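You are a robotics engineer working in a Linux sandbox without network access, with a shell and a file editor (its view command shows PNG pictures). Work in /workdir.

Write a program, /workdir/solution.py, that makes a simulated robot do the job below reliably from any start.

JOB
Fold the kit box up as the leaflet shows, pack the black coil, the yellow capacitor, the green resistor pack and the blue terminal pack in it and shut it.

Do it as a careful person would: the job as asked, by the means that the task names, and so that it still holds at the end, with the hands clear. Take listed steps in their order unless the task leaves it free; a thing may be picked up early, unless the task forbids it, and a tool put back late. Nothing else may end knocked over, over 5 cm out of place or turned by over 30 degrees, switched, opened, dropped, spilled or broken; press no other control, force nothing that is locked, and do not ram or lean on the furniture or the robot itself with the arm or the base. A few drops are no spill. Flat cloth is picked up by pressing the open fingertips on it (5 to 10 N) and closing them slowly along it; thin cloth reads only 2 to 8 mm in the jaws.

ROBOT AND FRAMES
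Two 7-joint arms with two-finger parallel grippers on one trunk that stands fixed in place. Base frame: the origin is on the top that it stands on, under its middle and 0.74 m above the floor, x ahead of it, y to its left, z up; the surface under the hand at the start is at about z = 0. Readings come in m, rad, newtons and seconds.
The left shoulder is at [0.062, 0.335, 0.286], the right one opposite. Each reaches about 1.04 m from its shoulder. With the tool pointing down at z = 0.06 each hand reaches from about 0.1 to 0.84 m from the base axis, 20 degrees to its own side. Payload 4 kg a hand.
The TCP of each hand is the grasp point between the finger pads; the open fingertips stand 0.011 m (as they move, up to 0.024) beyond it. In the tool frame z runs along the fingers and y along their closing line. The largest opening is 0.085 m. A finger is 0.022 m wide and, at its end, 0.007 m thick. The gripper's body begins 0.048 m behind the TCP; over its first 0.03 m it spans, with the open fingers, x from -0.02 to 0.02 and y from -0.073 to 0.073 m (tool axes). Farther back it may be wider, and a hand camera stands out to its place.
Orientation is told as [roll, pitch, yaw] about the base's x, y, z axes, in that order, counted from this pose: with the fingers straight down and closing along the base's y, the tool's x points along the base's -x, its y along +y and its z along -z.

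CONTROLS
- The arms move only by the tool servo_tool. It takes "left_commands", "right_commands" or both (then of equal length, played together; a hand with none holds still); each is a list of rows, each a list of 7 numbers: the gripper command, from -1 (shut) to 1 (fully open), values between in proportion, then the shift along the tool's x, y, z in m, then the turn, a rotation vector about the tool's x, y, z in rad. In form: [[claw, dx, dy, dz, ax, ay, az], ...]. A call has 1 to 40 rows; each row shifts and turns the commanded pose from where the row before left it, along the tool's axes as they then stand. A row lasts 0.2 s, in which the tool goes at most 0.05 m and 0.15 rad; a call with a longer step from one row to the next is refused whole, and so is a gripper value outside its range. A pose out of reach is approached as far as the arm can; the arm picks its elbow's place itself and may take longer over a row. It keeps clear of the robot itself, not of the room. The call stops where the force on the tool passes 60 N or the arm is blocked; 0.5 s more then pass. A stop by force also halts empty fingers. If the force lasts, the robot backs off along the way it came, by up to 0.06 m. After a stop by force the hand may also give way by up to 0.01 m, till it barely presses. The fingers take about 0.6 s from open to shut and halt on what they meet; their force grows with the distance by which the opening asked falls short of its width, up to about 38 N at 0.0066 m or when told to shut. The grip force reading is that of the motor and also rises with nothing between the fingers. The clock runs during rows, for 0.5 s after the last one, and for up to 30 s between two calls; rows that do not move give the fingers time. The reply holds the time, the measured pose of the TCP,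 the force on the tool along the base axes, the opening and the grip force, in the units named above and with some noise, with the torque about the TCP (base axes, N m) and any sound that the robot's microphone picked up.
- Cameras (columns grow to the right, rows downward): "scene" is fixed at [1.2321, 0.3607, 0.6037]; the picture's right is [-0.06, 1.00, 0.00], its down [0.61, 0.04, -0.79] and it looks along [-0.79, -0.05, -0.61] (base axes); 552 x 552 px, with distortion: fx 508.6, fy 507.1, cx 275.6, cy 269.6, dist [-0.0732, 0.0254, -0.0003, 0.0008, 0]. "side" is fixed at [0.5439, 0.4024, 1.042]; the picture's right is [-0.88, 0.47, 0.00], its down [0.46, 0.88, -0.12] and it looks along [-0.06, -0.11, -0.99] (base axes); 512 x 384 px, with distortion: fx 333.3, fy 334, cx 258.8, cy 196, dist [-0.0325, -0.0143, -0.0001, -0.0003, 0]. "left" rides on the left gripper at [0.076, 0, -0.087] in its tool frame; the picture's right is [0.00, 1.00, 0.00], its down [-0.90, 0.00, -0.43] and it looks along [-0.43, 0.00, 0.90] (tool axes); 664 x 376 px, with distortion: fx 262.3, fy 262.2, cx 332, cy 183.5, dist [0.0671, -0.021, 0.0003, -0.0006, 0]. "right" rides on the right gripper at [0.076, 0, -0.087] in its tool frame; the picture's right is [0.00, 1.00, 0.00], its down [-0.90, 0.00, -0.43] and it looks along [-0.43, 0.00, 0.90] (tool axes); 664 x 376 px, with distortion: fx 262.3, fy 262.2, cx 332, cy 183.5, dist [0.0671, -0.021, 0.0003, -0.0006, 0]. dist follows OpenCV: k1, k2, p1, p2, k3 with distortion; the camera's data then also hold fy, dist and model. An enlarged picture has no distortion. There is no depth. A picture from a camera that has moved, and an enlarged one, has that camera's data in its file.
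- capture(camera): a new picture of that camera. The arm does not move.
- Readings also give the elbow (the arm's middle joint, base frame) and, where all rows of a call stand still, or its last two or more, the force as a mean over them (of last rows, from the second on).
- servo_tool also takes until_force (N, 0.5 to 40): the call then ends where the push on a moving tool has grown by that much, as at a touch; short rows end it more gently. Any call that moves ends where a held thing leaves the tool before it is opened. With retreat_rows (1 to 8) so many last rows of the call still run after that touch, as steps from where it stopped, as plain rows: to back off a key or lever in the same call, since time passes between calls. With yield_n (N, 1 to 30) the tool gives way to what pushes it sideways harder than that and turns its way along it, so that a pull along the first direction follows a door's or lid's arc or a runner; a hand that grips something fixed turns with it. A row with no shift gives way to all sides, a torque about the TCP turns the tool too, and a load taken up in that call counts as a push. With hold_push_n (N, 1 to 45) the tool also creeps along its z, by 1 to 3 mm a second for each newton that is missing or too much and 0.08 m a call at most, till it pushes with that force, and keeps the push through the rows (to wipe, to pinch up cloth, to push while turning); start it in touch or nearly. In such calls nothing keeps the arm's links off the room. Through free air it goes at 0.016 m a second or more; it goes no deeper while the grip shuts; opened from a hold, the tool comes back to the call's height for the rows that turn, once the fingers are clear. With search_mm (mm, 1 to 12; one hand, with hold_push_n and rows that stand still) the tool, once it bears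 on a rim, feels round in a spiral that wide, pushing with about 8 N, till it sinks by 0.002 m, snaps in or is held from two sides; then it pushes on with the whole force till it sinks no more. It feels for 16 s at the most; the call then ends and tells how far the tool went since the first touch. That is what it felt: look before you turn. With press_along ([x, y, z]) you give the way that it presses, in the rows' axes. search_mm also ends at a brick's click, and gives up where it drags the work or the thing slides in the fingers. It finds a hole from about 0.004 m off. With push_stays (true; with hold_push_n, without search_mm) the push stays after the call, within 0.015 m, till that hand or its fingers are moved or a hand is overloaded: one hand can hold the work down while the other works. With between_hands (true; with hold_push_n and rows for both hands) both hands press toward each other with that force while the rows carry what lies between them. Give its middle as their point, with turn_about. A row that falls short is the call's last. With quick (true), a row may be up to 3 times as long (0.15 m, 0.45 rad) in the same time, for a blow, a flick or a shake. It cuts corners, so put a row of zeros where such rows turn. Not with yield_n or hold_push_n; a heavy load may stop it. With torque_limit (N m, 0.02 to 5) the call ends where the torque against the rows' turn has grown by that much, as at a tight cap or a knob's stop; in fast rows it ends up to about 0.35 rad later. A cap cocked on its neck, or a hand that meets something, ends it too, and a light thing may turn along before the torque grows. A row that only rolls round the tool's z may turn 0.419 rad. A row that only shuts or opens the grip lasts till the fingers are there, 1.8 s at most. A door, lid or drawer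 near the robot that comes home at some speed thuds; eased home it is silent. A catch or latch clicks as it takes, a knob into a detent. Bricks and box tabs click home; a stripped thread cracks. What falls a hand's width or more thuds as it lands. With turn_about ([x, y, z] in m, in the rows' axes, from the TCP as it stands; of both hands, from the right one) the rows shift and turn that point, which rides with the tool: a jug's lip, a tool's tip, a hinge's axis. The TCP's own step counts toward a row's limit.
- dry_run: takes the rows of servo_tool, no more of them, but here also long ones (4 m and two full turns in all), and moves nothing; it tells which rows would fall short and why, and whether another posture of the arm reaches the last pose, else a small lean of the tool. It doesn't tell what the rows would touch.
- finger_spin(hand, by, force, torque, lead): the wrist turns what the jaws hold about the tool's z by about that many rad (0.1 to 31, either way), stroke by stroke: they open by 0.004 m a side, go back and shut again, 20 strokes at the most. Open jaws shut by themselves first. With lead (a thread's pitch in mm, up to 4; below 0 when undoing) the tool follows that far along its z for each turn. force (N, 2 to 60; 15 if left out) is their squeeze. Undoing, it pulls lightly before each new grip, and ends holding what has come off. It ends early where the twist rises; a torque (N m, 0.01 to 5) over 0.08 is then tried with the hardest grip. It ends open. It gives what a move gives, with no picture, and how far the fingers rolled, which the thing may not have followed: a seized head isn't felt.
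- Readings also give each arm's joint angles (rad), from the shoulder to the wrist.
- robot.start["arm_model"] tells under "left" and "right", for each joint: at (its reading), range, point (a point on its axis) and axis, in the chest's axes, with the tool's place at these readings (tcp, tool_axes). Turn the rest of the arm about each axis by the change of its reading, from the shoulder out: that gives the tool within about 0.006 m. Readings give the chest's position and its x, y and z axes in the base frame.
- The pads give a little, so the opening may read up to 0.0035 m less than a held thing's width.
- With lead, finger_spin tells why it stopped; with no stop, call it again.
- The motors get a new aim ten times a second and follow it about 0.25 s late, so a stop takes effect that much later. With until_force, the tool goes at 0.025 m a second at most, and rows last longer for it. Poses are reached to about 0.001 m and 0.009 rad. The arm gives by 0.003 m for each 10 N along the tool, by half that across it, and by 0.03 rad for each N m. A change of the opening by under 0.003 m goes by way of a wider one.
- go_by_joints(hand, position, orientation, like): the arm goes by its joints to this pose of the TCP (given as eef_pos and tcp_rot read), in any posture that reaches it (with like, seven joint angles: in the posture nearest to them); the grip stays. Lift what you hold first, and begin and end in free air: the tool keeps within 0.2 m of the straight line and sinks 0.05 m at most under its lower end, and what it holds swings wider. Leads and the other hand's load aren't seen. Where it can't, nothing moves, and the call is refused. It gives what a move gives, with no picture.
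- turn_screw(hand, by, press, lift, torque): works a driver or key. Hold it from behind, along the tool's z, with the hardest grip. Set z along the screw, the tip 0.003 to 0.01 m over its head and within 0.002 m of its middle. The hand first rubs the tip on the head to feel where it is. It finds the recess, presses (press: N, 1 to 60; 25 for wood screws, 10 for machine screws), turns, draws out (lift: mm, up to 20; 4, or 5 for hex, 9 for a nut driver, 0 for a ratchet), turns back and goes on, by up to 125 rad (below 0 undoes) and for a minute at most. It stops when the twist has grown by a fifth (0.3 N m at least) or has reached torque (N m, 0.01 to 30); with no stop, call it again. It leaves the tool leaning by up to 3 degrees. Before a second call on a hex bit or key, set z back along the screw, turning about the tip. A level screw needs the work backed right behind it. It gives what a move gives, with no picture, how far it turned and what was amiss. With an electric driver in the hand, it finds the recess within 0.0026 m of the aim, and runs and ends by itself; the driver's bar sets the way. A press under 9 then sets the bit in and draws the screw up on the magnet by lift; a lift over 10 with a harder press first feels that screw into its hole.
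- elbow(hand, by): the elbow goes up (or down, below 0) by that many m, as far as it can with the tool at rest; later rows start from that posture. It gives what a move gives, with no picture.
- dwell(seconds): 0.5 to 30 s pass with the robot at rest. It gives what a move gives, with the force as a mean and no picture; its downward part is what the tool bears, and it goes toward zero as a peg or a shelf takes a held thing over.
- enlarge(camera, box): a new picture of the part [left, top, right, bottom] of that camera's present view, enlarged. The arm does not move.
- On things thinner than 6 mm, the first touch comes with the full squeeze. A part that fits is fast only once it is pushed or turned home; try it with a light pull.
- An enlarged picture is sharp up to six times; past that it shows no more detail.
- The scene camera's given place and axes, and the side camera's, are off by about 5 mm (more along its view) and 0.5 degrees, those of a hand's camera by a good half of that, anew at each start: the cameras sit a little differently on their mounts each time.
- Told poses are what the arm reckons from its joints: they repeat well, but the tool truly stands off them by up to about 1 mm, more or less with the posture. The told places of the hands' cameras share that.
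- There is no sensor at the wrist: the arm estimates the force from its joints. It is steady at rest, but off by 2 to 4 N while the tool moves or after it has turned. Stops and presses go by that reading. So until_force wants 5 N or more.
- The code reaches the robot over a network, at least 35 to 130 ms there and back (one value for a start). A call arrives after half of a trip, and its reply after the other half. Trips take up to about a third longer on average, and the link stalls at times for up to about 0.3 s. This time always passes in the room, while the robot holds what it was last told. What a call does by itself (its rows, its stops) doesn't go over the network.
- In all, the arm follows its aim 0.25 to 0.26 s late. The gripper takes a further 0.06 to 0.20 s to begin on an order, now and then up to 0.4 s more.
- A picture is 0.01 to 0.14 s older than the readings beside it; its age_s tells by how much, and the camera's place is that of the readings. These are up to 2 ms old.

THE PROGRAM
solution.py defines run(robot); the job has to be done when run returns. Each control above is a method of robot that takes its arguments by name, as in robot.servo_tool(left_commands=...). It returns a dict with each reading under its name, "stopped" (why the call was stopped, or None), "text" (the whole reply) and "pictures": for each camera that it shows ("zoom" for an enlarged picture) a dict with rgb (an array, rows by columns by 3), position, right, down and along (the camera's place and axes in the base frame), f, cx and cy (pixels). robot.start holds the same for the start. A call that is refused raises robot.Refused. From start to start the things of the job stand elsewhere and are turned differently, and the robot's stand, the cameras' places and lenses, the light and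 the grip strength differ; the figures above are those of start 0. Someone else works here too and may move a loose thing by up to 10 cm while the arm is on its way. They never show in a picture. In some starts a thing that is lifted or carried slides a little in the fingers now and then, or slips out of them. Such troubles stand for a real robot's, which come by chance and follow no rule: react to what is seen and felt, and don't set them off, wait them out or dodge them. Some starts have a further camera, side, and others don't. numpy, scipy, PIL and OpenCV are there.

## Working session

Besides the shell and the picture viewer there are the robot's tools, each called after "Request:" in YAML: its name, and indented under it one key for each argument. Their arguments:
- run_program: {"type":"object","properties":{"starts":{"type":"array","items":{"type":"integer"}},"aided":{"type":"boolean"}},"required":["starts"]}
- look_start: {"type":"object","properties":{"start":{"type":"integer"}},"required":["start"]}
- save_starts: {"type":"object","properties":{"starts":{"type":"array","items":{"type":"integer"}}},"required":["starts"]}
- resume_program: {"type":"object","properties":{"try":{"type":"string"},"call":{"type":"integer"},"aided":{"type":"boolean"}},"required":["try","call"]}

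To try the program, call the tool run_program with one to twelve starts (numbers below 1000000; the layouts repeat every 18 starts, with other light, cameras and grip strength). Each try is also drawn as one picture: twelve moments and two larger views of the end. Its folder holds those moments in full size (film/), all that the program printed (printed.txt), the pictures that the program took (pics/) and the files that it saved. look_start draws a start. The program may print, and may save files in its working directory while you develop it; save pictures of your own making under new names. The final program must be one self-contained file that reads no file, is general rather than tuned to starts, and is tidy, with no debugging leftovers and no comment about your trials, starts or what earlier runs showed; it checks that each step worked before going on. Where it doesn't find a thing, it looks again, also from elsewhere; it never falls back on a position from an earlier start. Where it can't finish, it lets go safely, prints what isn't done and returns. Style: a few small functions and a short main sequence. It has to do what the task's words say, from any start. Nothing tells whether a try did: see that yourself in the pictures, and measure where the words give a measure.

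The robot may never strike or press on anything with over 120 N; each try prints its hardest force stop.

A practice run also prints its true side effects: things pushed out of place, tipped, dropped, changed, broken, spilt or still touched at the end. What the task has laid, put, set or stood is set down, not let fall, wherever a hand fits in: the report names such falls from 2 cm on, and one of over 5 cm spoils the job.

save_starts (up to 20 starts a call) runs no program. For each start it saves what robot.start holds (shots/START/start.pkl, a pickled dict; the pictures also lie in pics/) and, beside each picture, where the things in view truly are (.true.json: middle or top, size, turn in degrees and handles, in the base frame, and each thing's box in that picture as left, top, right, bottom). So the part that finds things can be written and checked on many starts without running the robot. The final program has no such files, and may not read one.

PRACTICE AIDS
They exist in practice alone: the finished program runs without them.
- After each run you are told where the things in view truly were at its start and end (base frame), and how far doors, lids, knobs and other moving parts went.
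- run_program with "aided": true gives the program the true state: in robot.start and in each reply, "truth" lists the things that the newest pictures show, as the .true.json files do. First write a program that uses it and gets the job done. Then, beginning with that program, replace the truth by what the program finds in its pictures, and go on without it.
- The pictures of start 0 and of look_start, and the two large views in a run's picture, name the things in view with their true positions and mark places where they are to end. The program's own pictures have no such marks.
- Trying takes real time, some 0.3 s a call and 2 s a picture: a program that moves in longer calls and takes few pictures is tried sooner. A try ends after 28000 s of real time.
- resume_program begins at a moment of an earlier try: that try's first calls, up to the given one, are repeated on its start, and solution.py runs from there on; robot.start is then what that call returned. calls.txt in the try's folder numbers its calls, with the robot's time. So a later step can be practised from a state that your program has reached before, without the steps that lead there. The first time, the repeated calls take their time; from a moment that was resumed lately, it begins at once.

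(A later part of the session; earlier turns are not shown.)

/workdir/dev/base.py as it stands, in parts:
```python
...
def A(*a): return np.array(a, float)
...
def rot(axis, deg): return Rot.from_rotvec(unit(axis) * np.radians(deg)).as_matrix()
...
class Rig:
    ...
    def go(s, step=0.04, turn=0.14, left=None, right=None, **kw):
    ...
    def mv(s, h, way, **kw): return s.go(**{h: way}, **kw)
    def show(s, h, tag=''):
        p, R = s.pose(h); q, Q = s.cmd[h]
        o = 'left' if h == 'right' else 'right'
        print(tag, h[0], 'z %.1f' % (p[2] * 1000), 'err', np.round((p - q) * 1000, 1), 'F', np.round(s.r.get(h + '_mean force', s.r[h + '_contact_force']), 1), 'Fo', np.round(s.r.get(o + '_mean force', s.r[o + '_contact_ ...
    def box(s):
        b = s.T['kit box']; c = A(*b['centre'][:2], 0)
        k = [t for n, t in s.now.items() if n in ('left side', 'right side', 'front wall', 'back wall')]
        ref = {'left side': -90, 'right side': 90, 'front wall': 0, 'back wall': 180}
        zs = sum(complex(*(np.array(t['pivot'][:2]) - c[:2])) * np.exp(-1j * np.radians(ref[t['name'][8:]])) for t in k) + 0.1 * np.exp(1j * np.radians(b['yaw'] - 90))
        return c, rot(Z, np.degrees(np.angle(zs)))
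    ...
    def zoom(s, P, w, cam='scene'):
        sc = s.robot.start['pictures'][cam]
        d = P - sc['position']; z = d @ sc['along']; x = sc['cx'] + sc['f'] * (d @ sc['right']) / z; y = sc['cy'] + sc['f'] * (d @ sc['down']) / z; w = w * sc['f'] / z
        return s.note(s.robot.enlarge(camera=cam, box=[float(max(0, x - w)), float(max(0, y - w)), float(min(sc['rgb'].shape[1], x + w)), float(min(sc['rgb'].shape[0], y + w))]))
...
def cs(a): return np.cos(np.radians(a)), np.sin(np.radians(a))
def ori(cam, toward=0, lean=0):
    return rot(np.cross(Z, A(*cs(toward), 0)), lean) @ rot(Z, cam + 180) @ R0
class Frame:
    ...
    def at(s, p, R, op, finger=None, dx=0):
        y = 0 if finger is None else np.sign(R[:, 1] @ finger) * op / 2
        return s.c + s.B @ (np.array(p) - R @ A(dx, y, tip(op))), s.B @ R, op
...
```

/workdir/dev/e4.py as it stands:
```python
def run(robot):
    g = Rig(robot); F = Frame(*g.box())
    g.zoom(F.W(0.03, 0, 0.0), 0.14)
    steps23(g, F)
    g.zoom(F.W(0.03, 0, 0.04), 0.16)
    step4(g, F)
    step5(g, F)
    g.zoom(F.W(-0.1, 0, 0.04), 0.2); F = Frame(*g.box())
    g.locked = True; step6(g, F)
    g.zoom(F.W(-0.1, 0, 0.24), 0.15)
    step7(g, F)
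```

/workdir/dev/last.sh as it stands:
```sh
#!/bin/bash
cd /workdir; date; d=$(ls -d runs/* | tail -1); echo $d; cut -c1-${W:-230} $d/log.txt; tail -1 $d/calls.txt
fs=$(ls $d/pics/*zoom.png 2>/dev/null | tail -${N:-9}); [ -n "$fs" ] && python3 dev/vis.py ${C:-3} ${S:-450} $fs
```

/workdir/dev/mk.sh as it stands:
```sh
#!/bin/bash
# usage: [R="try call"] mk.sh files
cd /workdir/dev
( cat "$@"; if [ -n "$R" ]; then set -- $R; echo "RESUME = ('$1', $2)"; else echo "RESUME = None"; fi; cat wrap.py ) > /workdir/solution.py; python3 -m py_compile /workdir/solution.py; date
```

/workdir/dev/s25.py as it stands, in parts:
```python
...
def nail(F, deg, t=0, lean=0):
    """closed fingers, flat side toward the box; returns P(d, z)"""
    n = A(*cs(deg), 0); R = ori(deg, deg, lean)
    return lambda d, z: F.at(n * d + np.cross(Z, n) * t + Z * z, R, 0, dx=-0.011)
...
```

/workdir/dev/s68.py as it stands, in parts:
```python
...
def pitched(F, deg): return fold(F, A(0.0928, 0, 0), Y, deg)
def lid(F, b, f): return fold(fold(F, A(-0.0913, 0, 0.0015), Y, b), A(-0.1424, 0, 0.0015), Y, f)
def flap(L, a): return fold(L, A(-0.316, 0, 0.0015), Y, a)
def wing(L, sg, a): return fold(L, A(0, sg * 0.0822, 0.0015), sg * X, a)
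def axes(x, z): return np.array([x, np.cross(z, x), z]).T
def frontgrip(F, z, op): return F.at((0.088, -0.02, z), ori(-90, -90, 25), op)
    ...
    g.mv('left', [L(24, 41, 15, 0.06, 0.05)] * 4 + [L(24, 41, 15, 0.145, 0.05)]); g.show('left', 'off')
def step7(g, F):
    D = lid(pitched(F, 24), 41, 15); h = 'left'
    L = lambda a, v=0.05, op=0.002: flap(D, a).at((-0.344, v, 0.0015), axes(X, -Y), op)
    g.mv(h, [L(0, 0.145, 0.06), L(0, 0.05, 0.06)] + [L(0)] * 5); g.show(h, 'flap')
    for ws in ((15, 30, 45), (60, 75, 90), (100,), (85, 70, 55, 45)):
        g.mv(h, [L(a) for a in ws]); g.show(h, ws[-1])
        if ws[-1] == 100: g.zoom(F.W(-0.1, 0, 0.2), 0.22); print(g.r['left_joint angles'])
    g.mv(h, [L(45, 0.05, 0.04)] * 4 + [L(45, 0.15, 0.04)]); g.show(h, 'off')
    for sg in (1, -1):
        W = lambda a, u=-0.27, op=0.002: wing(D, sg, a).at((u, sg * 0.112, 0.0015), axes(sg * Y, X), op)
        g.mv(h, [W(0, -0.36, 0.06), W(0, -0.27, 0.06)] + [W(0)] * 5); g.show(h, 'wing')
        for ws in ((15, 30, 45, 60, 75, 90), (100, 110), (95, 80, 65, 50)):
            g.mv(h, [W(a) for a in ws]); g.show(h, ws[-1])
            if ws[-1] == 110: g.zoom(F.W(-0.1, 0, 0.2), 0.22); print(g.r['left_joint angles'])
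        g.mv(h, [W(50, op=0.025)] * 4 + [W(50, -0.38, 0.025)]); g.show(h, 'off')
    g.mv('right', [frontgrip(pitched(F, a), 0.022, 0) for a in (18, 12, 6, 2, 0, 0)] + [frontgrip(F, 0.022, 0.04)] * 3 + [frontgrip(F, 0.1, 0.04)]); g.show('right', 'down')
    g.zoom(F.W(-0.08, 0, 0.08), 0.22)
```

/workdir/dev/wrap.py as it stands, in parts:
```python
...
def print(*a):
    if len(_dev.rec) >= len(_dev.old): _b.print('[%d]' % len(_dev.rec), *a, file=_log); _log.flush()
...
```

View /workdir/tmp/a.png

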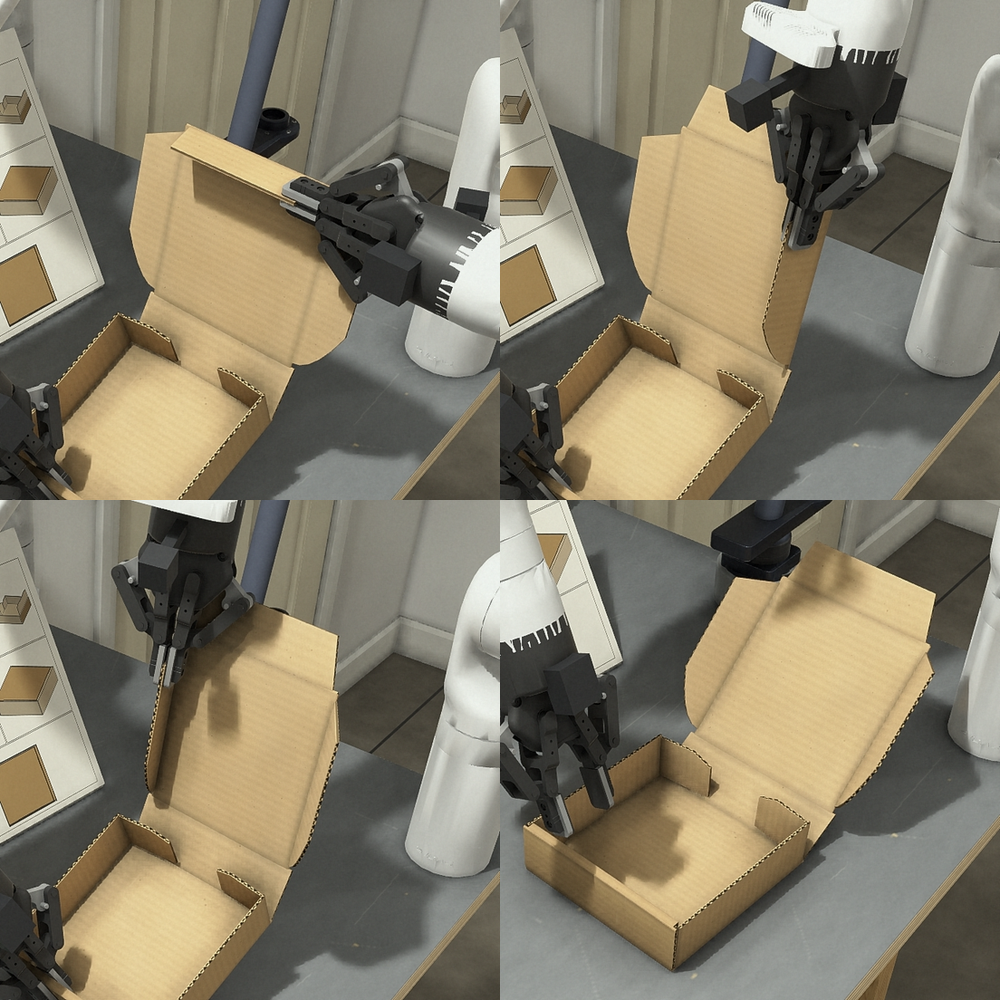

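```bash
cd /workdir/dev; python3 - <<'E'
s=open('s68.py').read()
i=s.index("def step7")
s=s[:i]+'''def step7(g, F):
    D = lid(pitched(F, 24), 41, 15); h = 'left'
    g.mv(h, [D.at((-0.3, 0.16, 0.0015), axes(X, -Y), 0.05)])
    for sg in (-1, 1):
        W = lambda a, u=-0.272, op=0.002: wing(D, sg, a).at((u, sg * 0.112, 0.0015), axes(sg * Y, X), op)
        g.mv(h, [D.at((-0.39, 0.06, 0), axes(Z, X), 0.06)] + [W(0, -0.38, 0.06), W(0, op=0.06)] + [W(0)] * 5); g.show(h, 'wing')
        g.mv(h, [W(a) for a in (15, 30, 45, 60, 75, 90, 100, 110, 110, 95, 80, 65, 50)] + [W(50, op=0.025)] * 4 + [W(50, -0.38, 0.025)]); g.show(h, 'off')
    L = lambda a, v=0.05, op=0.002: flap(D, a).at((-0.344, v, 0.0015), axes(X, -Y), op)
    g.mv(h, [L(0, 0.145, 0.06), L(0, 0.05, 0.06)] + [L(0)] * 5); g.show(h, 'flap')
    g.mv(h, [L(a) for a in (15, 30, 45, 60, 75, 90, 100)]); g.show(h, 'max')
    g.zoom(F.W(-0.1, 0, 0.2), 0.22)
    g.mv(h, [L(a) for a in (85, 70, 55, 45)] + [L(45, 0.05, 0.025)] * 4 + [L(45, 0.15, 0.025)]); g.show(h, 'off')
    g.go(right=[frontgrip(pitched(F, a), 0.022, 0) for a in (18, 12, 6, 2, 0, 0)] + [frontgrip(F, 0.022, 0.04)] * 3 + [frontgrip(F, 0.1, 0.04), F.at((-0.05, -0.2, 0.3), ori(-60), 0.04)], left=[F.at((0.05, 0.15, 0.25), ori(0), 0.085)]); g.show('right', 'down')
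def pack(g, F):
    h = 'left'; S = A(0.062, 0.335, 0.286); B = Frame(A(0, 0, 0), np.eye(3))
    for name, slot in (('black coil', 135), ('green resistor pack', -135), ('yellow capacitor', -45), ('blue terminal pack', 45)):
        t = g.T[name]; c = A(*t['centre'][:2], 0); best = None
        for k in range(4):
            cam = (t['yaw'] + 90 * k + 180) % 360 - 180; w = t['size'][1 - k % 2]
            for lean in (0, 15, 25, 35, 45):
                p, R, _ = B.at(c + 0.008 * Z, ori(cam, cam + 180, lean), w)
                if np.linalg.norm(p - 0.31 * R[:, 2] - S) < 0.71 and abs(cam) < 130:
                    cost = lean + 500 * w + abs(cam) * 0.01
                    if not best or cost < best[0]: best = cost, cam, lean, w
        _, cam, lean, w = best; print(name, best, t['size'])
        z = 0.006 + 0.005 * lean / 45
        G = lambda z, op: B.at(c + z * Z + A(*cs(cam), 0) * 0.007 * cs(lean)[1], ori(cam, cam + 180, lean), w)[:2] + (op,)
        g.mv(h, [G(0.1, 0.085), G(z + 0.01, min(0.085, w + 0.025))] + [G(z + 0.01, min(0.085, w + 0.025))] * 3); g.show(h, 'before')
        g.mv(h, [G(z, min(0.085, w + 0.025))] + [G(z, 0)] * 4 + [G(z + 0.03, 0)] + [G(z + 0.01, 0)] * 4); g.show(h, 'held')
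        g.mv(h, [G(0.1, 0)])
        cam = slot if abs(slot) < 90 else slot - 180 * np.sign(slot)
        P = lambda z, op: F.at(A(*cs(slot), 0) * 0.048 + z * Z + A(*cs(cam), 0) * 0.007 * cs(lean)[1], ori(cam, cam + 180, lean), w)[:2] + (op,)
        g.mv(h, [P(0.1, 0), P(z + 0.012, 0), P(z + 0.003, 0)] + [P(z + 0.003, w + 0.007)] * 3); g.show(h, 'set')
        g.mv(h, [P(0.1, w + 0.007)])
    g.zoom(F.W(-0.06, 0, 0.08), 0.2); g.show(h)
'''
open('s68.py','w').write(s)
E
cat >> e4.py <<'E'
    g.zoom(F.W(-0.1, 0, 0.04), 0.2); F = Frame(*g.box())
    pack(g, F)
E
R="026_start13 56" ./mk.sh base.py s25.py s68.py e4.py
```

```text
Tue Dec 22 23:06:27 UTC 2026
```

Request:
resume_program:
  try: "026_start13"
  call: 56
  aided: true

```text
start 13: the program ran to its end; ended at 243 s after 34 calls; force stops 0; side effects: none; picture: runs/028_start13/film.png
truly, at the start (base frame, m): kit box middle [0.428, 0.177, 0.002], turned 86.0 degrees; black coil middle [0.666, 0.323, 0.011], turned -84.0 degrees; kit box inside top [0.426, 0.177, 0.003], turned 86.0 degrees; yellow capacitor middle [0.771, 0.206, 0.011], turned -178.0 degrees; green resistor pack middle [0.731, 0.107, 0.009], turned -41.0 degrees; blue terminal pack middle [0.886, 0.166, 0.011], turned 166.0 degrees; leaflet middle [0.405, -0.159, 0.133], turned 173.0 degrees; kit box right side middle [0.437, 0.289, 0.002], turned to 0.0 degrees (shut 90.0, open 0.0); kit box left side middle [0.419, 0.065, 0.002], turned to 0.0 degrees (shut 90.0, open 0.0); kit box right back ear middle [0.32, 0.298, 0.002], turned to 0.0 degrees (shut 90.0, open 0.0); kit box left back ear middle [0.303, 0.074, 0.002], turned to 0.0 degrees (shut 90.0, open 0.0); kit box right front ear middle [0.554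, 0.28, 0.002], turned to -0.0 degrees (shut 90.0, open 0.0); kit box left front ear middle [0.536, 0.056, 0.002], turned to -0.0 degrees (shut 90.0, open 0.0); kit box back wall middle [0.311, 0.186, 0.002], turned to -0.0 degrees (shut 90.0, open 0.0); kit box left lid wing middle [0.188, 0.093, 0.002], turned to 0.0 degrees (shut 90.0, open 0.0); kit box right lid wing middle [0.204, 0.297, 0.002], turned to 0.0 degrees (shut 90.0, open 0.0)
truly, at the end (base frame, m): kit box middle [0.43, 0.184, 0.002], turned 85.0 degrees; black coil middle [0.67, 0.309, 0.011], turned -84.0 degrees; kit box inside top [0.428, 0.184, 0.003], turned 85.0 degrees; yellow capacitor middle [0.461, 0.145, 0.014], turned 130.0 degrees; green resistor pack middle [0.393, 0.153, 0.012], turned 40.0 degrees; blue terminal pack middle [0.466, 0.216, 0.014], turned -140.0 degrees; kit box wall top middle [0.518, 0.177, 0.053], turned to 83.1 degrees (shut 90.0, open 0.0); kit box inner wall middle [0.515, 0.177, 0.028], turned to 96.0 degrees (shut 90.0, open 0.0); kit box right side middle [0.437, 0.271, 0.027], turned to 88.9 degrees (shut 90.0, open 0.0); kit box right front ear middle [0.523, 0.234, 0.028], turned to 89.6 degrees (shut 90.0, open 0.0); kit box front wall middle [0.522, 0.177, 0.027], turned to 89.5 degrees (shut 90.0, open 0.0); kit box left side middle [0.423, 0.097, 0.027], turned to 88.9 degrees (shut 90.0, open 0.0); kit box right back ear middle [0.344, 0.25, 0.028], turned to 83.7 degrees (shut 90.0, open 0.0); kit box left back ear middle [0.334, 0.133, 0.028], turned to 83.7 degrees (shut 90.0, open 0.0); kit box back wall middle [0.317, 0.193, 0.015], turned to 32.3 degrees (shut 90.0, open 0.0); kit box lid middle [0.238, 0.2, 0.093], turned to 15.2 degrees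 (shut 90.0, open 0.0)
truly, parts that move: kit box right side turns from 90 (shut) to 0 (open) degrees: 0 at the start, 0 to 88.9 on the way, 88.9 at the end; kit box left side turns from 90 (shut) to 0 (open) degrees: 0 at the start, 0 to 89 on the way, 88.9 at the end; kit box right back ear turns from 90 (shut) to 0 (open) degrees: 0 at the start, 0 to 85.1 on the way, 83.7 at the end; kit box left back ear turns from 90 (shut) to 0 (open) degrees: 0 at the start, 0 to 85.1 on the way, 83.7 at the end; kit box right front ear turns from 90 (shut) to 0 (open) degrees: -0 at the start, -0 to 89.6 on the way, 89.6 at the end; kit box left front ear turns from 90 (shut) to 0 (open) degrees: -0 at the start, -0 to 89.6 on the way, 89.6 at the end; kit box back wall turns from 90 (shut) to 0 (open) degrees: -0 at the start, -0 to 32.3 on the way, 32.3 at the end; kit box left lid wing turns from 90 (shut) to 0 (open) degrees: 0 at the start, 0 to 50.5 on the way, 50.5 at the end
```

```bash
cd /workdir; N=3 C=3 S=480 dev/last.sh
```

```text
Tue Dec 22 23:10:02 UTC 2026
runs/028_start13
[56] off l z 188.7 err [-0.1 -0.2 -0.4] F [ 0.9 -2.2 -2.9] Fo [4. 1. 2.] op 50.0 | 438,183,39 y85 t23 L=14 RBE=85
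[59] wing l z 274.8 err [-0.6 -0.6  0.5] F [ 2.6 -4.9 -1.6] Fo [4. 0. 2.] op 2.9 | 438,183,39 y85 t24 LBE=85 L=16
[60] off l z 385.2 err [0.2 0.1 0.8] F [ 2.9 -6.  -4.1] Fo [4. 0. 3.] op 24.8 | 438,183,38 y85 t23 LBE=85 LLW=50 LF=-1 RBE=85
[61] wing l z 275.6 err [-0.  -0.8  1.3] F [ 1.5 -3.7 -1. ] Fo [4. 1. 2.] op 2.9 | 438,183,38 y85 t23 LBE=85 L=16 LF=-1
[62] off l z 385.9 err [ 0.3 -0.2  1.5] F [ 1.9 -4.7 -2.5] Fo [4. 2. 4.] op 24.8 | 438,183,38 y85 t23 LBE=85 LF=-1 RBE=85 RLW=50
[63] flap l z 321.9 err [ 0.2 -0.6  0.8] F [ 0.3 -1.5 -2.5] Fo [5. 1. 4.] op 2.9 | 438,183,38 y85 t23 LBE=85 L=17 LF=-1 RLW=50
[64] max l z 294.0 err [ 0.3 -0.5  0.5] F [ 1.7 -2.5  1.8] Fo [3. 2. 4.] op 3.2 | 438,182,40 y86 t24 LBE=84 L=21 LF=98 RLW=12
[66] off l z 317.5 err [0.1 0.  1. ] F [ 1.7 -1.4 -0.4] Fo [3. 1. 2.] op 24.8 | 438,183,39 y85 t24 LBE=85 LF=45 RBE=85 RLW=34
[67] down r z 323.6 err [ 0.  -0.4  0.8] F [ 5.  -0.7  4.3] Fo [ 2. -3. -2.] op 40.3 | 430,184,2 y85 t0 LLW=50 LF=45 RBE=84 RLW=34
[68] black coil (24.06, 6.0, 0, 0.048) [0.048, 0.048, 0.021]
[69] before l z 38.4 err [ 0.1 -0.7  0.8] F [ 2.5 -4.7 -2.4] Fo [ 4. -1.  5.] op 72.7 | 430,184,2 y85 t0 LLW=50 LF=45
[70] held l z 45.1 err [ 1.9 -0.8  7.5] F [ 2.5 -6.   3.5] Fo [ 4. -0.  4.] op 0.0 | 430,184,2 y85 t0 LLW=50 LF=45
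[71]    stopped: stopped in row 3 (left hand): the held thing left the tool; the commanded pose is now the measured one
[73] set l z 30.7 err [-0.6  0.3  0.1] F [ 2.2 -4.  -2.6] Fo [ 4. -0.  5.] op 55.1 | 430,184,2 y85 t0 BW=32 LBE=84 RBE=84
[74] green resistor pack (18.41, -41.0, 0, 0.036) [0.066, 0.036, 0.018]
[75] before l z 38.1 err [-0.6  0.  -1.2] F [ 2.7 -5.3 -2.8] Fo [5. 0. 5.] op 61.2 | 430,184,2 y85 t0 LBE=84 LLW=50 LF=45
[76] held l z 38.5 err [-0.6  0.3 -0.8] F [ 3.5 -4.5 -3.3] Fo [5. 0. 5.] op 36.0 | 430,184,2 y85 t0 LBE=84 LLW=50 LF=45
[78] set l z 33.2 err [-0.8 -0.4  0.9] F [ 1.8 -5.4 -3.5] Fo [ 5. -0.  5.] op 42.8 | 430,184,2 y85 t0 BW=32 LBE=84 RBE=84
[79] yellow capacitor (31.02, 2.0, 15, 0.032) [0.046, 0.032, 0.021]
[80] before l z 39.7 err [-1.5 -0.5 -0.9] F [ 3.7 -4.8 -3.3] Fo [ 5. -0.  5.] op 57.2 | 430,184,2 y85 t0 LBE=84 LLW=50 LF=45
[81] held l z 40.0 err [-1.3 -0.1 -0.6] F [ 1.9 -4.9 -3.8] Fo [ 5. -0.  5.] op 32.0 | 430,184,2 y85 t0 LBE=84 LLW=50 LF=45
[83] set l z 34.7 err [-0.7 -0.5  1.1] F [ 3.3 -4.  -3. ] Fo [6. 0. 5.] op 38.9 | 430,184,2 y85 t0 BW=32 LBE=84 RBE=84
[84] blue terminal pack (47.14, -14.0, 25, 0.044) [0.062, 0.044, 0.021]
[85] before l z 38.1 err [-0.4 -0.7 -0.9] F [ 3.3 -5.2 -3.4] Fo [6. 0. 5.] op 69.1 | 430,184,2 y85 t0 LBE=84 LLW=50 L=15 LF=45
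[86] held l z 38.8 err [-0.5 -0.8 -0.2] F [ 2.6 -4.9 -3.6] Fo [ 6. -0.  5.] op 43.9 | 430,184,2 y85 t0 LBE=84 LLW=50 L=15 LF=45
[88] set l z 32.3 err [-1.  -0.4  0.3] F [ 3.4 -5.2 -3.3] Fo [ 5. -1.  5.] op 50.8 | 430,184,2 y85 t0 BW=32 LBE=84 RBE=84
[90]  l z 121.2 err [-0.6 -0.4  1. ] F [ 4.4 -4.3 -2.5] Fo [ 5. -1.  6.] op 50.8 | 430,184,2 y85 t0 BW=32 LBE=84 RBE=84
90 242.6 s enlarge
```

View /workdir/tmp/a.png

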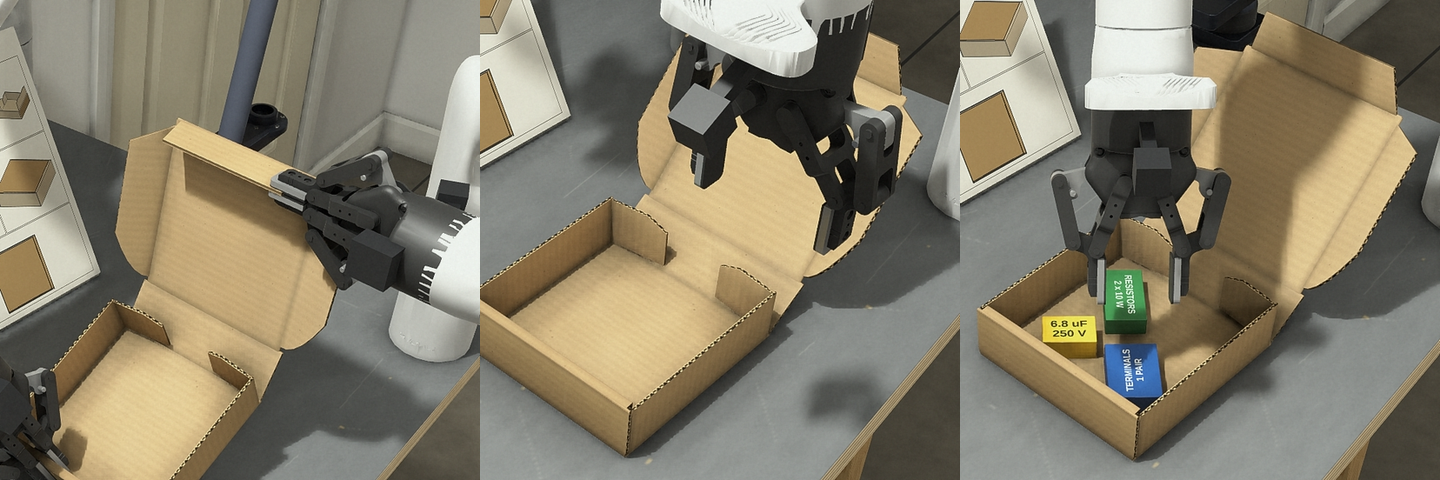

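```bash
cd /workdir/dev; cat >> s68.py <<'E'
O = Frame(A(0, 0, 0), np.eye(3))
def step8(g, F):
    def V(sg, b, f, a, out=0, up=0):
        p = wing(lid(O, b, f), sg, a).W(-0.277, sg * 0.109, 0)
        return nail(F, sg * 90, -sg * p[0], 20)(abs(p[1]) + out, p[2] + up)
    def both(*ws): g.go(left=[V(1, *w) for w in ws], right=[V(-1, *w) for w in ws]); g.show('left', ws[-1])
    both((32, 15, 60, 0.04, 0.1), (32, 15, 60, 0.035))
    g.zoom(F.W(-0.1, 0, 0.1), 0.17)
    both((32, 15, 60, 0.015), (34, 16, 70), (38, 18, 85), (44, 22, 97))
    both((50, 26, 97), (58, 31, 97))
    both((66, 36, 97), (74, 40, 97))
    g.zoom(F.W(-0.05, 0, 0.1), 0.15)
    for w in ((81, 43), (86, 47), (88, 54), (89, 62), (89, 71)): both((*w, 97))
    g.zoom(F.W(-0.02, 0, 0.07), 0.15); g.show('left')
    both((89, 71, 97, 0.015), (89, 71, 97, 0.03), (89, 71, 97, 0.03), (89, 71, 97, 0.03))
    g.zoom(F.W(-0.02, 0, 0.07), 0.15); g.show('left')
E
cat >> e4.py <<'E'
    F = Frame(*g.box()); step8(g, F)
E
R="028_start13 90" ./mk.sh base.py s25.py s68.py e4.py
```

```text
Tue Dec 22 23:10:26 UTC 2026
```

Request:
resume_program:
  try: "028_start13"
  call: 90
  aided: true

```text
start 13: the program ran to its end; ended at 259 s after 14 calls; force stops 0; side effects: kit coil was dropped, not set down; black coil was let fall 6 cm into its place; picture: runs/029_start13/film.png
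truly, at the start (base frame, m): kit box middle [0.428, 0.177, 0.002], turned 86.0 degrees; black coil middle [0.666, 0.323, 0.011], turned -84.0 degrees; kit box inside top [0.426, 0.177, 0.003], turned 86.0 degrees; yellow capacitor middle [0.771, 0.206, 0.011], turned -178.0 degrees; green resistor pack middle [0.731, 0.107, 0.009], turned -41.0 degrees; blue terminal pack middle [0.886, 0.166, 0.011], turned 166.0 degrees; leaflet middle [0.405, -0.159, 0.133], turned 173.0 degrees; kit box right side middle [0.437, 0.289, 0.002], turned to 0.0 degrees (shut 90.0, open 0.0); kit box left side middle [0.419, 0.065, 0.002], turned to 0.0 degrees (shut 90.0, open 0.0); kit box right back ear middle [0.32, 0.298, 0.002], turned to 0.0 degrees (shut 90.0, open 0.0); kit box left back ear middle [0.303, 0.074, 0.002], turned to 0.0 degrees (shut 90.0, open 0.0); kit box right front ear middle [0.554, 0.28, 0.002], turned to -0.0 degrees (shut 90.0, open 0.0); kit box left front ear middle [0.536, 0.056, 0.002], turned to -0.0 degrees (shut 90.0, open 0.0); kit box back wall middle [0.311, 0.186, 0.002], turned to -0.0 degrees (shut 90.0, open 0.0); kit box left lid wing middle [0.188, 0.093, 0.002], turned to 0.0 degrees (shut 90.0, open 0.0); kit box right lid wing middle [0.204, 0.297, 0.002], turned to 0.0 degrees (shut 90.0, open 0.0)
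truly, at the end (base frame, m): kit box middle [0.453, 0.214, 0.002], turned 89.0 degrees; black coil middle [0.42, 0.249, 0.014], turned -136.0 degrees; kit box inside top [0.451, 0.214, 0.003], turned 89.0 degrees; yellow capacitor middle [0.771, 0.206, 0.011], turned -178.0 degrees; green resistor pack middle [0.731, 0.107, 0.009], turned -41.0 degrees; blue terminal pack middle [0.886, 0.166, 0.011], turned 166.0 degrees; kit box left side middle [0.451, 0.127, 0.027], turned to 88.9 degrees (shut 90.0, open 0.0); kit box right side middle [0.455, 0.301, 0.027], turned to 88.9 degrees (shut 90.0, open 0.0); kit box right front ear middle [0.542, 0.269, 0.028], turned to 89.6 degrees (shut 90.0, open 0.0); kit box wall top middle [0.541, 0.212, 0.053], turned to 83.1 degrees (shut 90.0, open 0.0); kit box left back ear middle [0.36, 0.157, 0.028], turned to 83.8 degrees (shut 90.0, open 0.0); kit box inner wall middle [0.537, 0.212, 0.028], turned to 96.0 degrees (shut 90.0, open 0.0); kit box front wall middle [0.545, 0.212, 0.027], turned to 89.5 degrees (shut 90.0, open 0.0); kit box right back ear middle [0.362, 0.274, 0.028], turned to 82.6 degrees (shut 90.0, open 0.0); leaflet middle [0.405, -0.159, 0.133], turned 173.0 degrees; kit box left lid wing middle [0.257, 0.124, 0.097], turned to 52.3 degrees (shut 90.0, open 0.0)
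truly, parts that move: kit box right side turns from 90 (shut) to 0 (open) degrees: 0 at the start, 0 to 88.9 on the way, 88.9 at the end; kit box left side turns from 90 (shut) to 0 (open) degrees: 0 at the start, 0 to 89 on the way, 88.9 at the end; kit box right back ear turns from 90 (shut) to 0 (open) degrees: 0 at the start, 0 to 87 on the way, 82.6 at the end; kit box left back ear turns from 90 (shut) to 0 (open) degrees: 0 at the start, 0 to 87 on the way, 83.8 at the end; kit box right front ear turns from 90 (shut) to 0 (open) degrees: -0 at the start, -0 to 89.6 on the way, 89.6 at the end; kit box left front ear turns from 90 (shut) to 0 (open) degrees: -0 at the start, -0 to 89.6 on the way, 89.6 at the end; kit box back wall turns from 90 (shut) to 0 (open) degrees: -0 at the start, -0 to 57.7 on the way, 28 at the end; kit box left lid wing turns from 90 (shut) to 0 (open) degrees: 0 at the start, 0 to 58.5 on the way, 52.3 at the end
```

```bash
cd /workdir; N=4 C=2 S=520 dev/last.sh
```

```text
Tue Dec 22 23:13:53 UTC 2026
runs/029_start13
[90]  l z 121.2 err [-0.6 -0.4  1. ] F [ 4.4 -4.3 -2.5] Fo [ 5. -1.  6.] op 50.8 | 430,184,2 y85 t0 BW=32 LBE=84 RBE=84
[91] (32, 15, 60, 0.035) l z 225.6 err [ 0.3  1.1 64.1] F [ 1.9 -2.1 -1.8] Fo [4. 1. 3.] op 0.0 | 430,184,2 y85 t0 BW=32 LBE=84 LLW=50 L=15 LF=45 RBE=84 RLW=34
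[93] (44, 22, 97) l z 254.3 err [ 0.4  0.  64.2] F [ 1.3 -4.4 -2.6] Fo [ 3. -2.  4.] op 0.0 | 431,195,2 y81 t0 BW=49 LBE=86 LLW=57 L=19 LF=45 RBE=86 RLW=34
[94] (58, 31, 97) l z 262.6 err [ 0.8 -0.1 63.5] F [ 1.7 -4.1 -2.1] Fo [ 3. -0.  4.] op 0.0 | 449,210,2 y87 t0 BW=58 LBE=87 LLW=58 L=22 LF=46 RBE=87 RLW=34
[95] (74, 40, 97) l z 245.3 err [-0.1 -0.1 63.4] F [ 2.1 -2.3 -3.9] Fo [ 3. -1.  4.] op 0.0 | 453,214,2 y89 t0 BW=28 LBE=84 LLW=52 L=14 RBE=83 RLW=34
[97] (81, 43, 97) l z 231.3 err [ 0.5 -0.  63.5] F [ 0.5 -2.3 -2.5] Fo [ 4. -0.  5.] op 0.0 | 453,214,2 y89 t0 BW=28 LBE=84 LLW=52 RBE=83
[98] (86, 47, 97) l z 214.5 err [ 0.8 -0.2 62.6] F [ 2.8 -4.  -1.8] Fo [3. 0. 5.] op 0.0 | 453,214,2 y89 t0 BW=28 LBE=84 LLW=52 RBE=83
[99] (88, 54, 97) l z 196.4 err [ 0.2 -0.  62.9] F [ 1.9 -3.8 -1.5] Fo [ 2. -0.  5.] op 0.0 | 453,214,2 y89 t0 BW=28 LBE=84 LLW=52 RBE=83
[100] (89, 62, 97) l z 176.3 err [ 0.1  0.7 62.7] F [ 0.4 -4.6 -2.2] Fo [ 3. -1.  3.] op 0.0 | 453,214,2 y89 t0 BW=28 LBE=84 LLW=52 RBE=83
[101] (89, 71, 97) l z 155.7 err [-0.2 -0.5 63. ] F [ 2.1 -2.8 -2.9] Fo [ 3. -0.  4.] op 0.0 | 453,214,2 y89 t0 BW=28 LBE=84 LLW=52 RBE=83
[102]  l z 155.7 err [-0.2 -0.5 63. ] F [ 2.1 -2.8 -2.9] Fo [ 3. -0.  4.] op 0.0 | 453,214,2 y89 t0 BW=28 LBE=84 RBE=83
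[103] (89, 71, 97, 0.03) l z 156.0 err [-0.   0.1 63.3] F [ 1.8 -4.3 -2.6] Fo [4. 0. 4.] op 0.0 | 453,214,2 y89 t0 LBE=84 RBE=83
[104]  l z 156.0 err [-0.   0.1 63.3] F [ 1.8 -4.3 -2.6] Fo [4. 0. 4.] op 0.0 | 453,214,2 y89 t0 LBE=84 RBE=83
104 258.7 s enlarge
```

View /workdir/tmp/a.png

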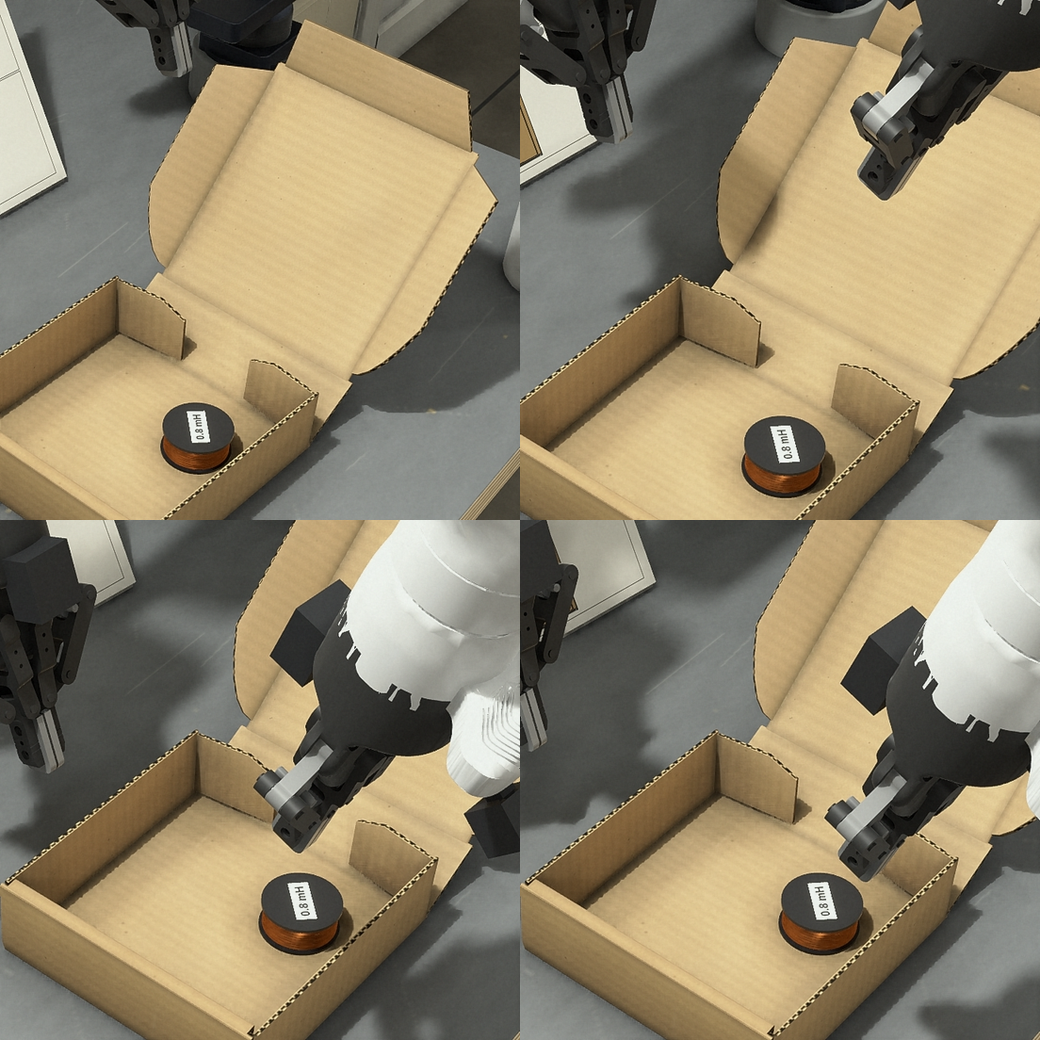

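```bash
cd /workdir/dev; python3 - <<'E'
s=open('s68.py').read()
s=s.replace("[G(z, 0)] * 4 + [G(z + 0.03, 0)] + [G(z + 0.01, 0)] * 4); g.show(h, 'held')","[G(z, 0)] * 6); g.show(h, 'held')")
s=s.replace(" * 3); g.show(h, 'before')",")").replace("; g.show(h, 'set')","").replace("; print(name, best, t['size'])","")
open('s68.py','w').write(s)
E
R="028_start13 68" ./mk.sh base.py s25.py s68.py e4.py
```

```text
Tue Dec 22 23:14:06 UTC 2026
```

Request:
resume_program:
  try: "028_start13"
  call: 68
  aided: true

```text
start 13: the program ran to its end; ended at 250 s after 35 calls; force stops 0; side effects: none; picture: runs/030_start13/film.png
truly, at the start (base frame, m): kit box middle [0.428, 0.177, 0.002], turned 86.0 degrees; black coil middle [0.666, 0.323, 0.011], turned -84.0 degrees; kit box inside top [0.426, 0.177, 0.003], turned 86.0 degrees; yellow capacitor middle [0.771, 0.206, 0.011], turned -178.0 degrees; green resistor pack middle [0.731, 0.107, 0.009], turned -41.0 degrees; blue terminal pack middle [0.886, 0.166, 0.011], turned 166.0 degrees; leaflet middle [0.405, -0.159, 0.133], turned 173.0 degrees; kit box right side middle [0.437, 0.289, 0.002], turned to 0.0 degrees (shut 90.0, open 0.0); kit box left side middle [0.419, 0.065, 0.002], turned to 0.0 degrees (shut 90.0, open 0.0); kit box right back ear middle [0.32, 0.298, 0.002], turned to 0.0 degrees (shut 90.0, open 0.0); kit box left back ear middle [0.303, 0.074, 0.002], turned to 0.0 degrees (shut 90.0, open 0.0); kit box right front ear middle [0.554, 0.28, 0.002], turned to -0.0 degrees (shut 90.0, open 0.0); kit box left front ear middle [0.536, 0.056, 0.002], turned to -0.0 degrees (shut 90.0, open 0.0); kit box back wall middle [0.311, 0.186, 0.002], turned to -0.0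 degrees (shut 90.0, open 0.0); kit box left lid wing middle [0.188, 0.093, 0.002], turned to 0.0 degrees (shut 90.0, open 0.0); kit box right lid wing middle [0.204, 0.297, 0.002], turned to 0.0 degrees (shut 90.0, open 0.0)
truly, at the end (base frame, m): kit box middle [0.435, 0.188, 0.002], turned 89.0 degrees; black coil middle [0.402, 0.222, 0.014], turned -136.0 degrees; kit box inside top [0.434, 0.188, 0.003], turned 89.0 degrees; yellow capacitor middle [0.469, 0.152, 0.014], turned 134.0 degrees; green resistor pack middle [0.401, 0.154, 0.012], turned 44.0 degrees; blue terminal pack middle [0.47, 0.221, 0.014], turned -136.0 degrees; kit box left side middle [0.434, 0.101, 0.027], turned to 88.9 degrees (shut 90.0, open 0.0); kit box right side middle [0.437, 0.275, 0.027], turned to 88.9 degrees (shut 90.0, open 0.0); kit box right front ear middle [0.525, 0.244, 0.028], turned to 89.6 degrees (shut 90.0, open 0.0); kit box wall top middle [0.524, 0.186, 0.053], turned to 83.3 degrees (shut 90.0, open 0.0); kit box inner wall middle [0.52, 0.186, 0.028], turned to 95.8 degrees (shut 90.0, open 0.0); kit box front wall middle [0.527, 0.186, 0.027], turned to 89.5 degrees (shut 90.0, open 0.0); kit box left back ear middle [0.343, 0.131, 0.028], turned to 83.8 degrees (shut 90.0, open 0.0); kit box right back ear middle [0.344, 0.248, 0.028], turned to 81.8 degrees (shut 90.0, open 0.0); leaflet middle [0.405, -0.159, 0.133], turned 173.0 degrees; kit box back wall middle [0.32, 0.19, 0.011], turned to 22.9 degrees (shut 90.0, open 0.0)
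truly, parts that move: kit box right side turns from 90 (shut) to 0 (open) degrees: 0 at the start, 0 to 88.9 on the way, 88.9 at the end; kit box left side turns from 90 (shut) to 0 (open) degrees: 0 at the start, 0 to 89 on the way, 88.9 at the end; kit box right back ear turns from 90 (shut) to 0 (open) degrees: 0 at the start, 0 to 88.6 on the way, 81.8 at the end; kit box left back ear turns from 90 (shut) to 0 (open) degrees: 0 at the start, 0 to 89 on the way, 83.8 at the end; kit box right front ear turns from 90 (shut) to 0 (open) degrees: -0 at the start, -0 to 89.6 on the way, 89.6 at the end; kit box left front ear turns from 90 (shut) to 0 (open) degrees: -0 at the start, -0 to 89.6 on the way, 89.6 at the end; kit box back wall turns from 90 (shut) to 0 (open) degrees: -0 at the start, -0 to 70.1 on the way, 22.9 at the end; kit box left lid wing turns from 90 (shut) to 0 (open) degrees: 0 at the start, 0 to 95.3 on the way, 52.4 at the end
```

```bash
cd /workdir; N=4 C=2 S=520 dev/last.sh
```

```text
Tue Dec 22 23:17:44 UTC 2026
runs/030_start13
[70] held l z 28.0 err [ 0.1 -0.8  0.4] F [ 3.9 -3.4 -2.4] Fo [ 4. -0.  4.] op 47.9 | 430,184,2 y85 t0 LLW=50 LF=44
[75] held l z 29.7 err [ 0.6 -0.7  0.4] F [ 2.3 -5.  -2.6] Fo [4. 0. 5.] op 36.0 | 430,184,2 y85 t0 LBE=84 LLW=50 LF=44
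[80] held l z 31.3 err [ 0.  -0.5  0.7] F [ 3.6 -4.7 -1.8] Fo [5. 0. 5.] op 32.0 | 430,184,2 y85 t0 LBE=84 LLW=50 LF=44
[85] held l z 29.5 err [ 0.9 -0.8  0.5] F [ 1.6 -5.7 -2.7] Fo [6. 0. 5.] op 43.9 | 430,184,2 y85 t0 LBE=84 LLW=50 L=15 LF=44
[89]  l z 121.2 err [ 0.3 -0.7  1. ] F [ 3.5 -5.5 -3.4] Fo [6. 0. 5.] op 51.1 | 430,184,2 y85 t0 BW=33 LBE=84 RBE=84
[90] (32, 15, 60, 0.035) l z 162.8 err [ 1.4 -0.5  1.3] F [ 2.2 -4.3 -2.5] Fo [ 4. -1.  4.] op 0.0 | 430,184,2 y85 t0 BW=33 LBE=84 LLW=50 L=15 LF=44 RBE=84 RLW=34
[92] (44, 22, 97) l z 191.7 err [ 1.4 -0.7  1.6] F [ 4.6 -0.6 -3.3] Fo [ 2. -5.  4.] op 0.0 | 437,193,2 y89 t0 BW=43 LBE=85 LLW=95 L=17 LF=44 RBE=85 RLW=94
[93] (58, 31, 97) l z 200.7 err [ 1.3 -1.5  1.6] F [ 4.1 -0.9 -2.8] Fo [ 3. -1.  4.] op 0.0 | 437,193,2 y89 t0 BW=55 LBE=87 LLW=88 L=28 LF=44 RBE=87 RLW=100
[94] (74, 40, 97) l z 183.0 err [ 0.9 -0.9  1.1] F [ 2.8  0.1 -0.3] Fo [ 3. -2.  4.] op 0.0 | 436,192,2 y89 t0 BW=70 LBE=88 LLW=85 L=37 LF=44 RBE=88 RLW=104
[96] (81, 43, 97) l z 169.5 err [ 0.7 -0.6  1.7] F [ 2.7  0.1 -2.5] Fo [ 4. -2.  3.] op 0.0 | 436,192,2 y89 t0 LBE=89 LLW=83 L=39 LF=44 RBE=89 RLW=104
[97] (86, 47, 97) l z 153.2 err [ 1.2 -1.7  1.3] F [ 2.4 -1.8 -1.7] Fo [ 3. -3.  4.] op 0.0 | 436,192,2 y89 t0 LBE=89 LLW=82 L=39 LF=44 RLW=99
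[98] (88, 54, 97) l z 134.4 err [ 0.5 -1.2  0.9] F [-0.3 -1.8 -1.8] Fo [ 5. -1.  3.] op 0.0 | 436,189,2 y89 t0 LLW=68 L=38 LF=44 RLW=84
[99] (89, 62, 97) l z 114.5 err [ 1.6 -0.7  0.9] F [ 2.5 -2.  -1.9] Fo [ 3. -0.  4.] op 0.0 | 436,188,2 y89 t0 LLW=68 L=42 LF=44 RLW=83
[100] (89, 71, 97) l z 93.5 err [ 0.5 -1.   0.8] F [ 2.3 -4.5 -3.5] Fo [ 3. -1.  4.] op 0.0 | 435,188,2 y89 t0 BW=23 LBE=84 LLW=52 RBE=83
[101]  l z 93.5 err [ 0.5 -1.   0.8] F [ 2.3 -4.5 -3.5] Fo [ 3. -1.  4.] op 0.0 | 435,188,2 y89 t0 BW=23 LBE=84 RBE=82
[102] (89, 71, 97, 0.03) l z 93.7 err [ 0.8 -1.2  1. ] F [ 1.3 -2.2 -2.4] Fo [ 4. -0.  4.] op 0.0 | 435,188,2 y89 t0 LBE=84 RBE=82
[103]  l z 93.7 err [ 0.8 -1.2  1. ] F [ 1.3 -2.2 -2.4] Fo [ 4. -0.  4.] op 0.0 | 435,188,2 y89 t0 LBE=84 RBE=82
103 250.2 s enlarge
```

View /workdir/tmp/a.png

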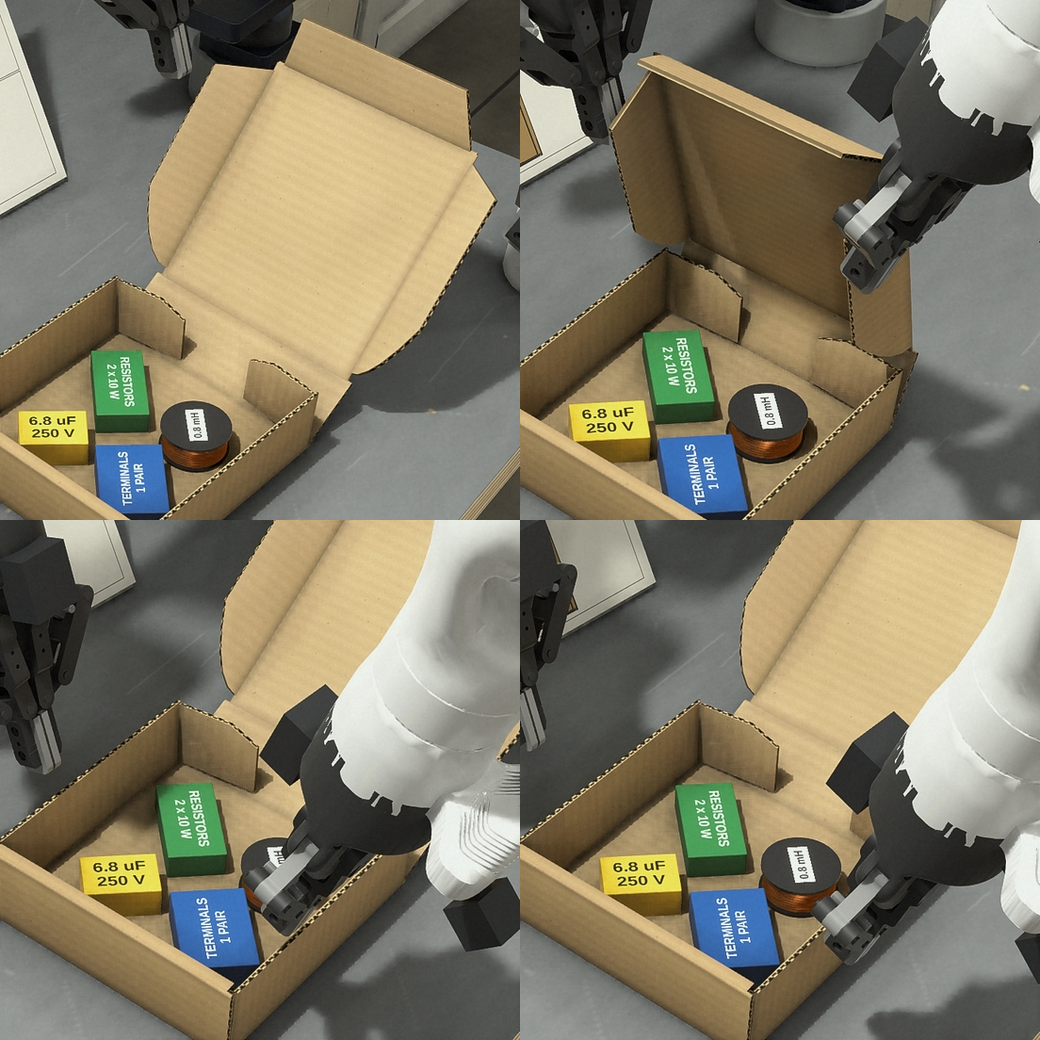

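```bash
cd /workdir/dev; python3 - <<'E'
s=open('s68.py').read()
i=s.index("    L = lambda a, v=0.05, op=0.002: flap"); j=s.index("    g.go(right=[frontgrip(pitched(F, a), 0.022, 0) for a in (18")
s=s[:i]+'''    L = lambda a, v=0.054, op=0.002: flap(D, a).at((-0.347, v, 0.0015), rot(Z, 15) @ axes(X, -Y), op)
    g.mv(h, [L(0, 0.145, 0.06), L(0, op=0.06)] + [L(0)] * 5); g.show(h, 'flap')
    g.mv(h, [L(a) for a in (15, 30, 45, 60, 75, 92)]); g.show(h, 'max'); print(g.r['left_joint angles'])
    g.mv(h, [L(a) for a in (75, 58, 42)] + [L(42, op=0.025)] * 4 + [L(42, 0.15, 0.025)]); g.show(h, 'off')
'''+s[j:]
i=s.index("def step8")
s=s[:i]+'''def astride(F, sg, b, f, out=0, back=0):
    R = rot(X, sg * 30) @ rot(Y, np.clip(170 - b - f, 0, 45)) @ axes(-X, Z)
    return lid(F, b, f).at((-0.275, sg * (0.038 + out), -back), R, 0.045, -sg * Y, 0.011)
def step8(g, F):
    def push(b, f, up=0):
        L = lid(O, b, f); p = L.W(-0.316, -0.025, 0) - 0.015 * Z if b + f < 90 else L.W(-0.301, -0.025, 0)
        return F.at(p + up * Z, ori(0, -90, np.clip(b + f - 60, 0, 50) / 2), 0, dx=0.011)
    g.go(right=[push(24, 11, 0.13), push(24, 11)], left=[astride(F, 1, 86, 32, 0.1, 0.03)]); g.show('right', 'behind')
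    g.mv('right', [push(*w) for w in ((32, 14), (42, 17), (52, 21), (62, 25), (70, 28), (78, 30), (86, 32))]); g.show('right', 'raised')
    g.zoom(F.W(-0.05, 0, 0.1), 0.17)
    g.mv('left', [astride(F, 1, 86, 32, 0.027, 0.03), astride(F, 1, 86, 32, 0.027)]); g.show('left')
    g.mv('right', [push(74, 29), astride(F, -1, 86, 32, 0.027, 0.03), astride(F, -1, 86, 32, 0.027)]); g.show('right')
    def both(*ws): g.go(left=[astride(F, 1, *w) for w in ws], right=[astride(F, -1, *w) for w in ws]); g.show('left', ws[-1])
    g.zoom(F.W(-0.05, 0, 0.1), 0.17)
    both((86, 32, 0.018), (86, 32, 0.009), (86, 32))
    g.zoom(F.W(-0.05, 0, 0.1), 0.17)
    for w in ((88, 39), (89, 46), (90, 53), (90, 61), (90, 70)): both(w)
    g.zoom(F.W(-0.02, 0, 0.07), 0.15); g.show('left')
    both((90, 70, 0.012), (90, 70, 0.012, 0.015), (90, 65, 0.012, 0.03))
    g.zoom(F.W(-0.02, 0, 0.07), 0.15); g.show('left')
'''
open('s68.py','w').write(s)
E
R="028_start13 62" ./mk.sh base.py s25.py s68.py e4.py
```

```text
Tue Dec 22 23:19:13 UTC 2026
```

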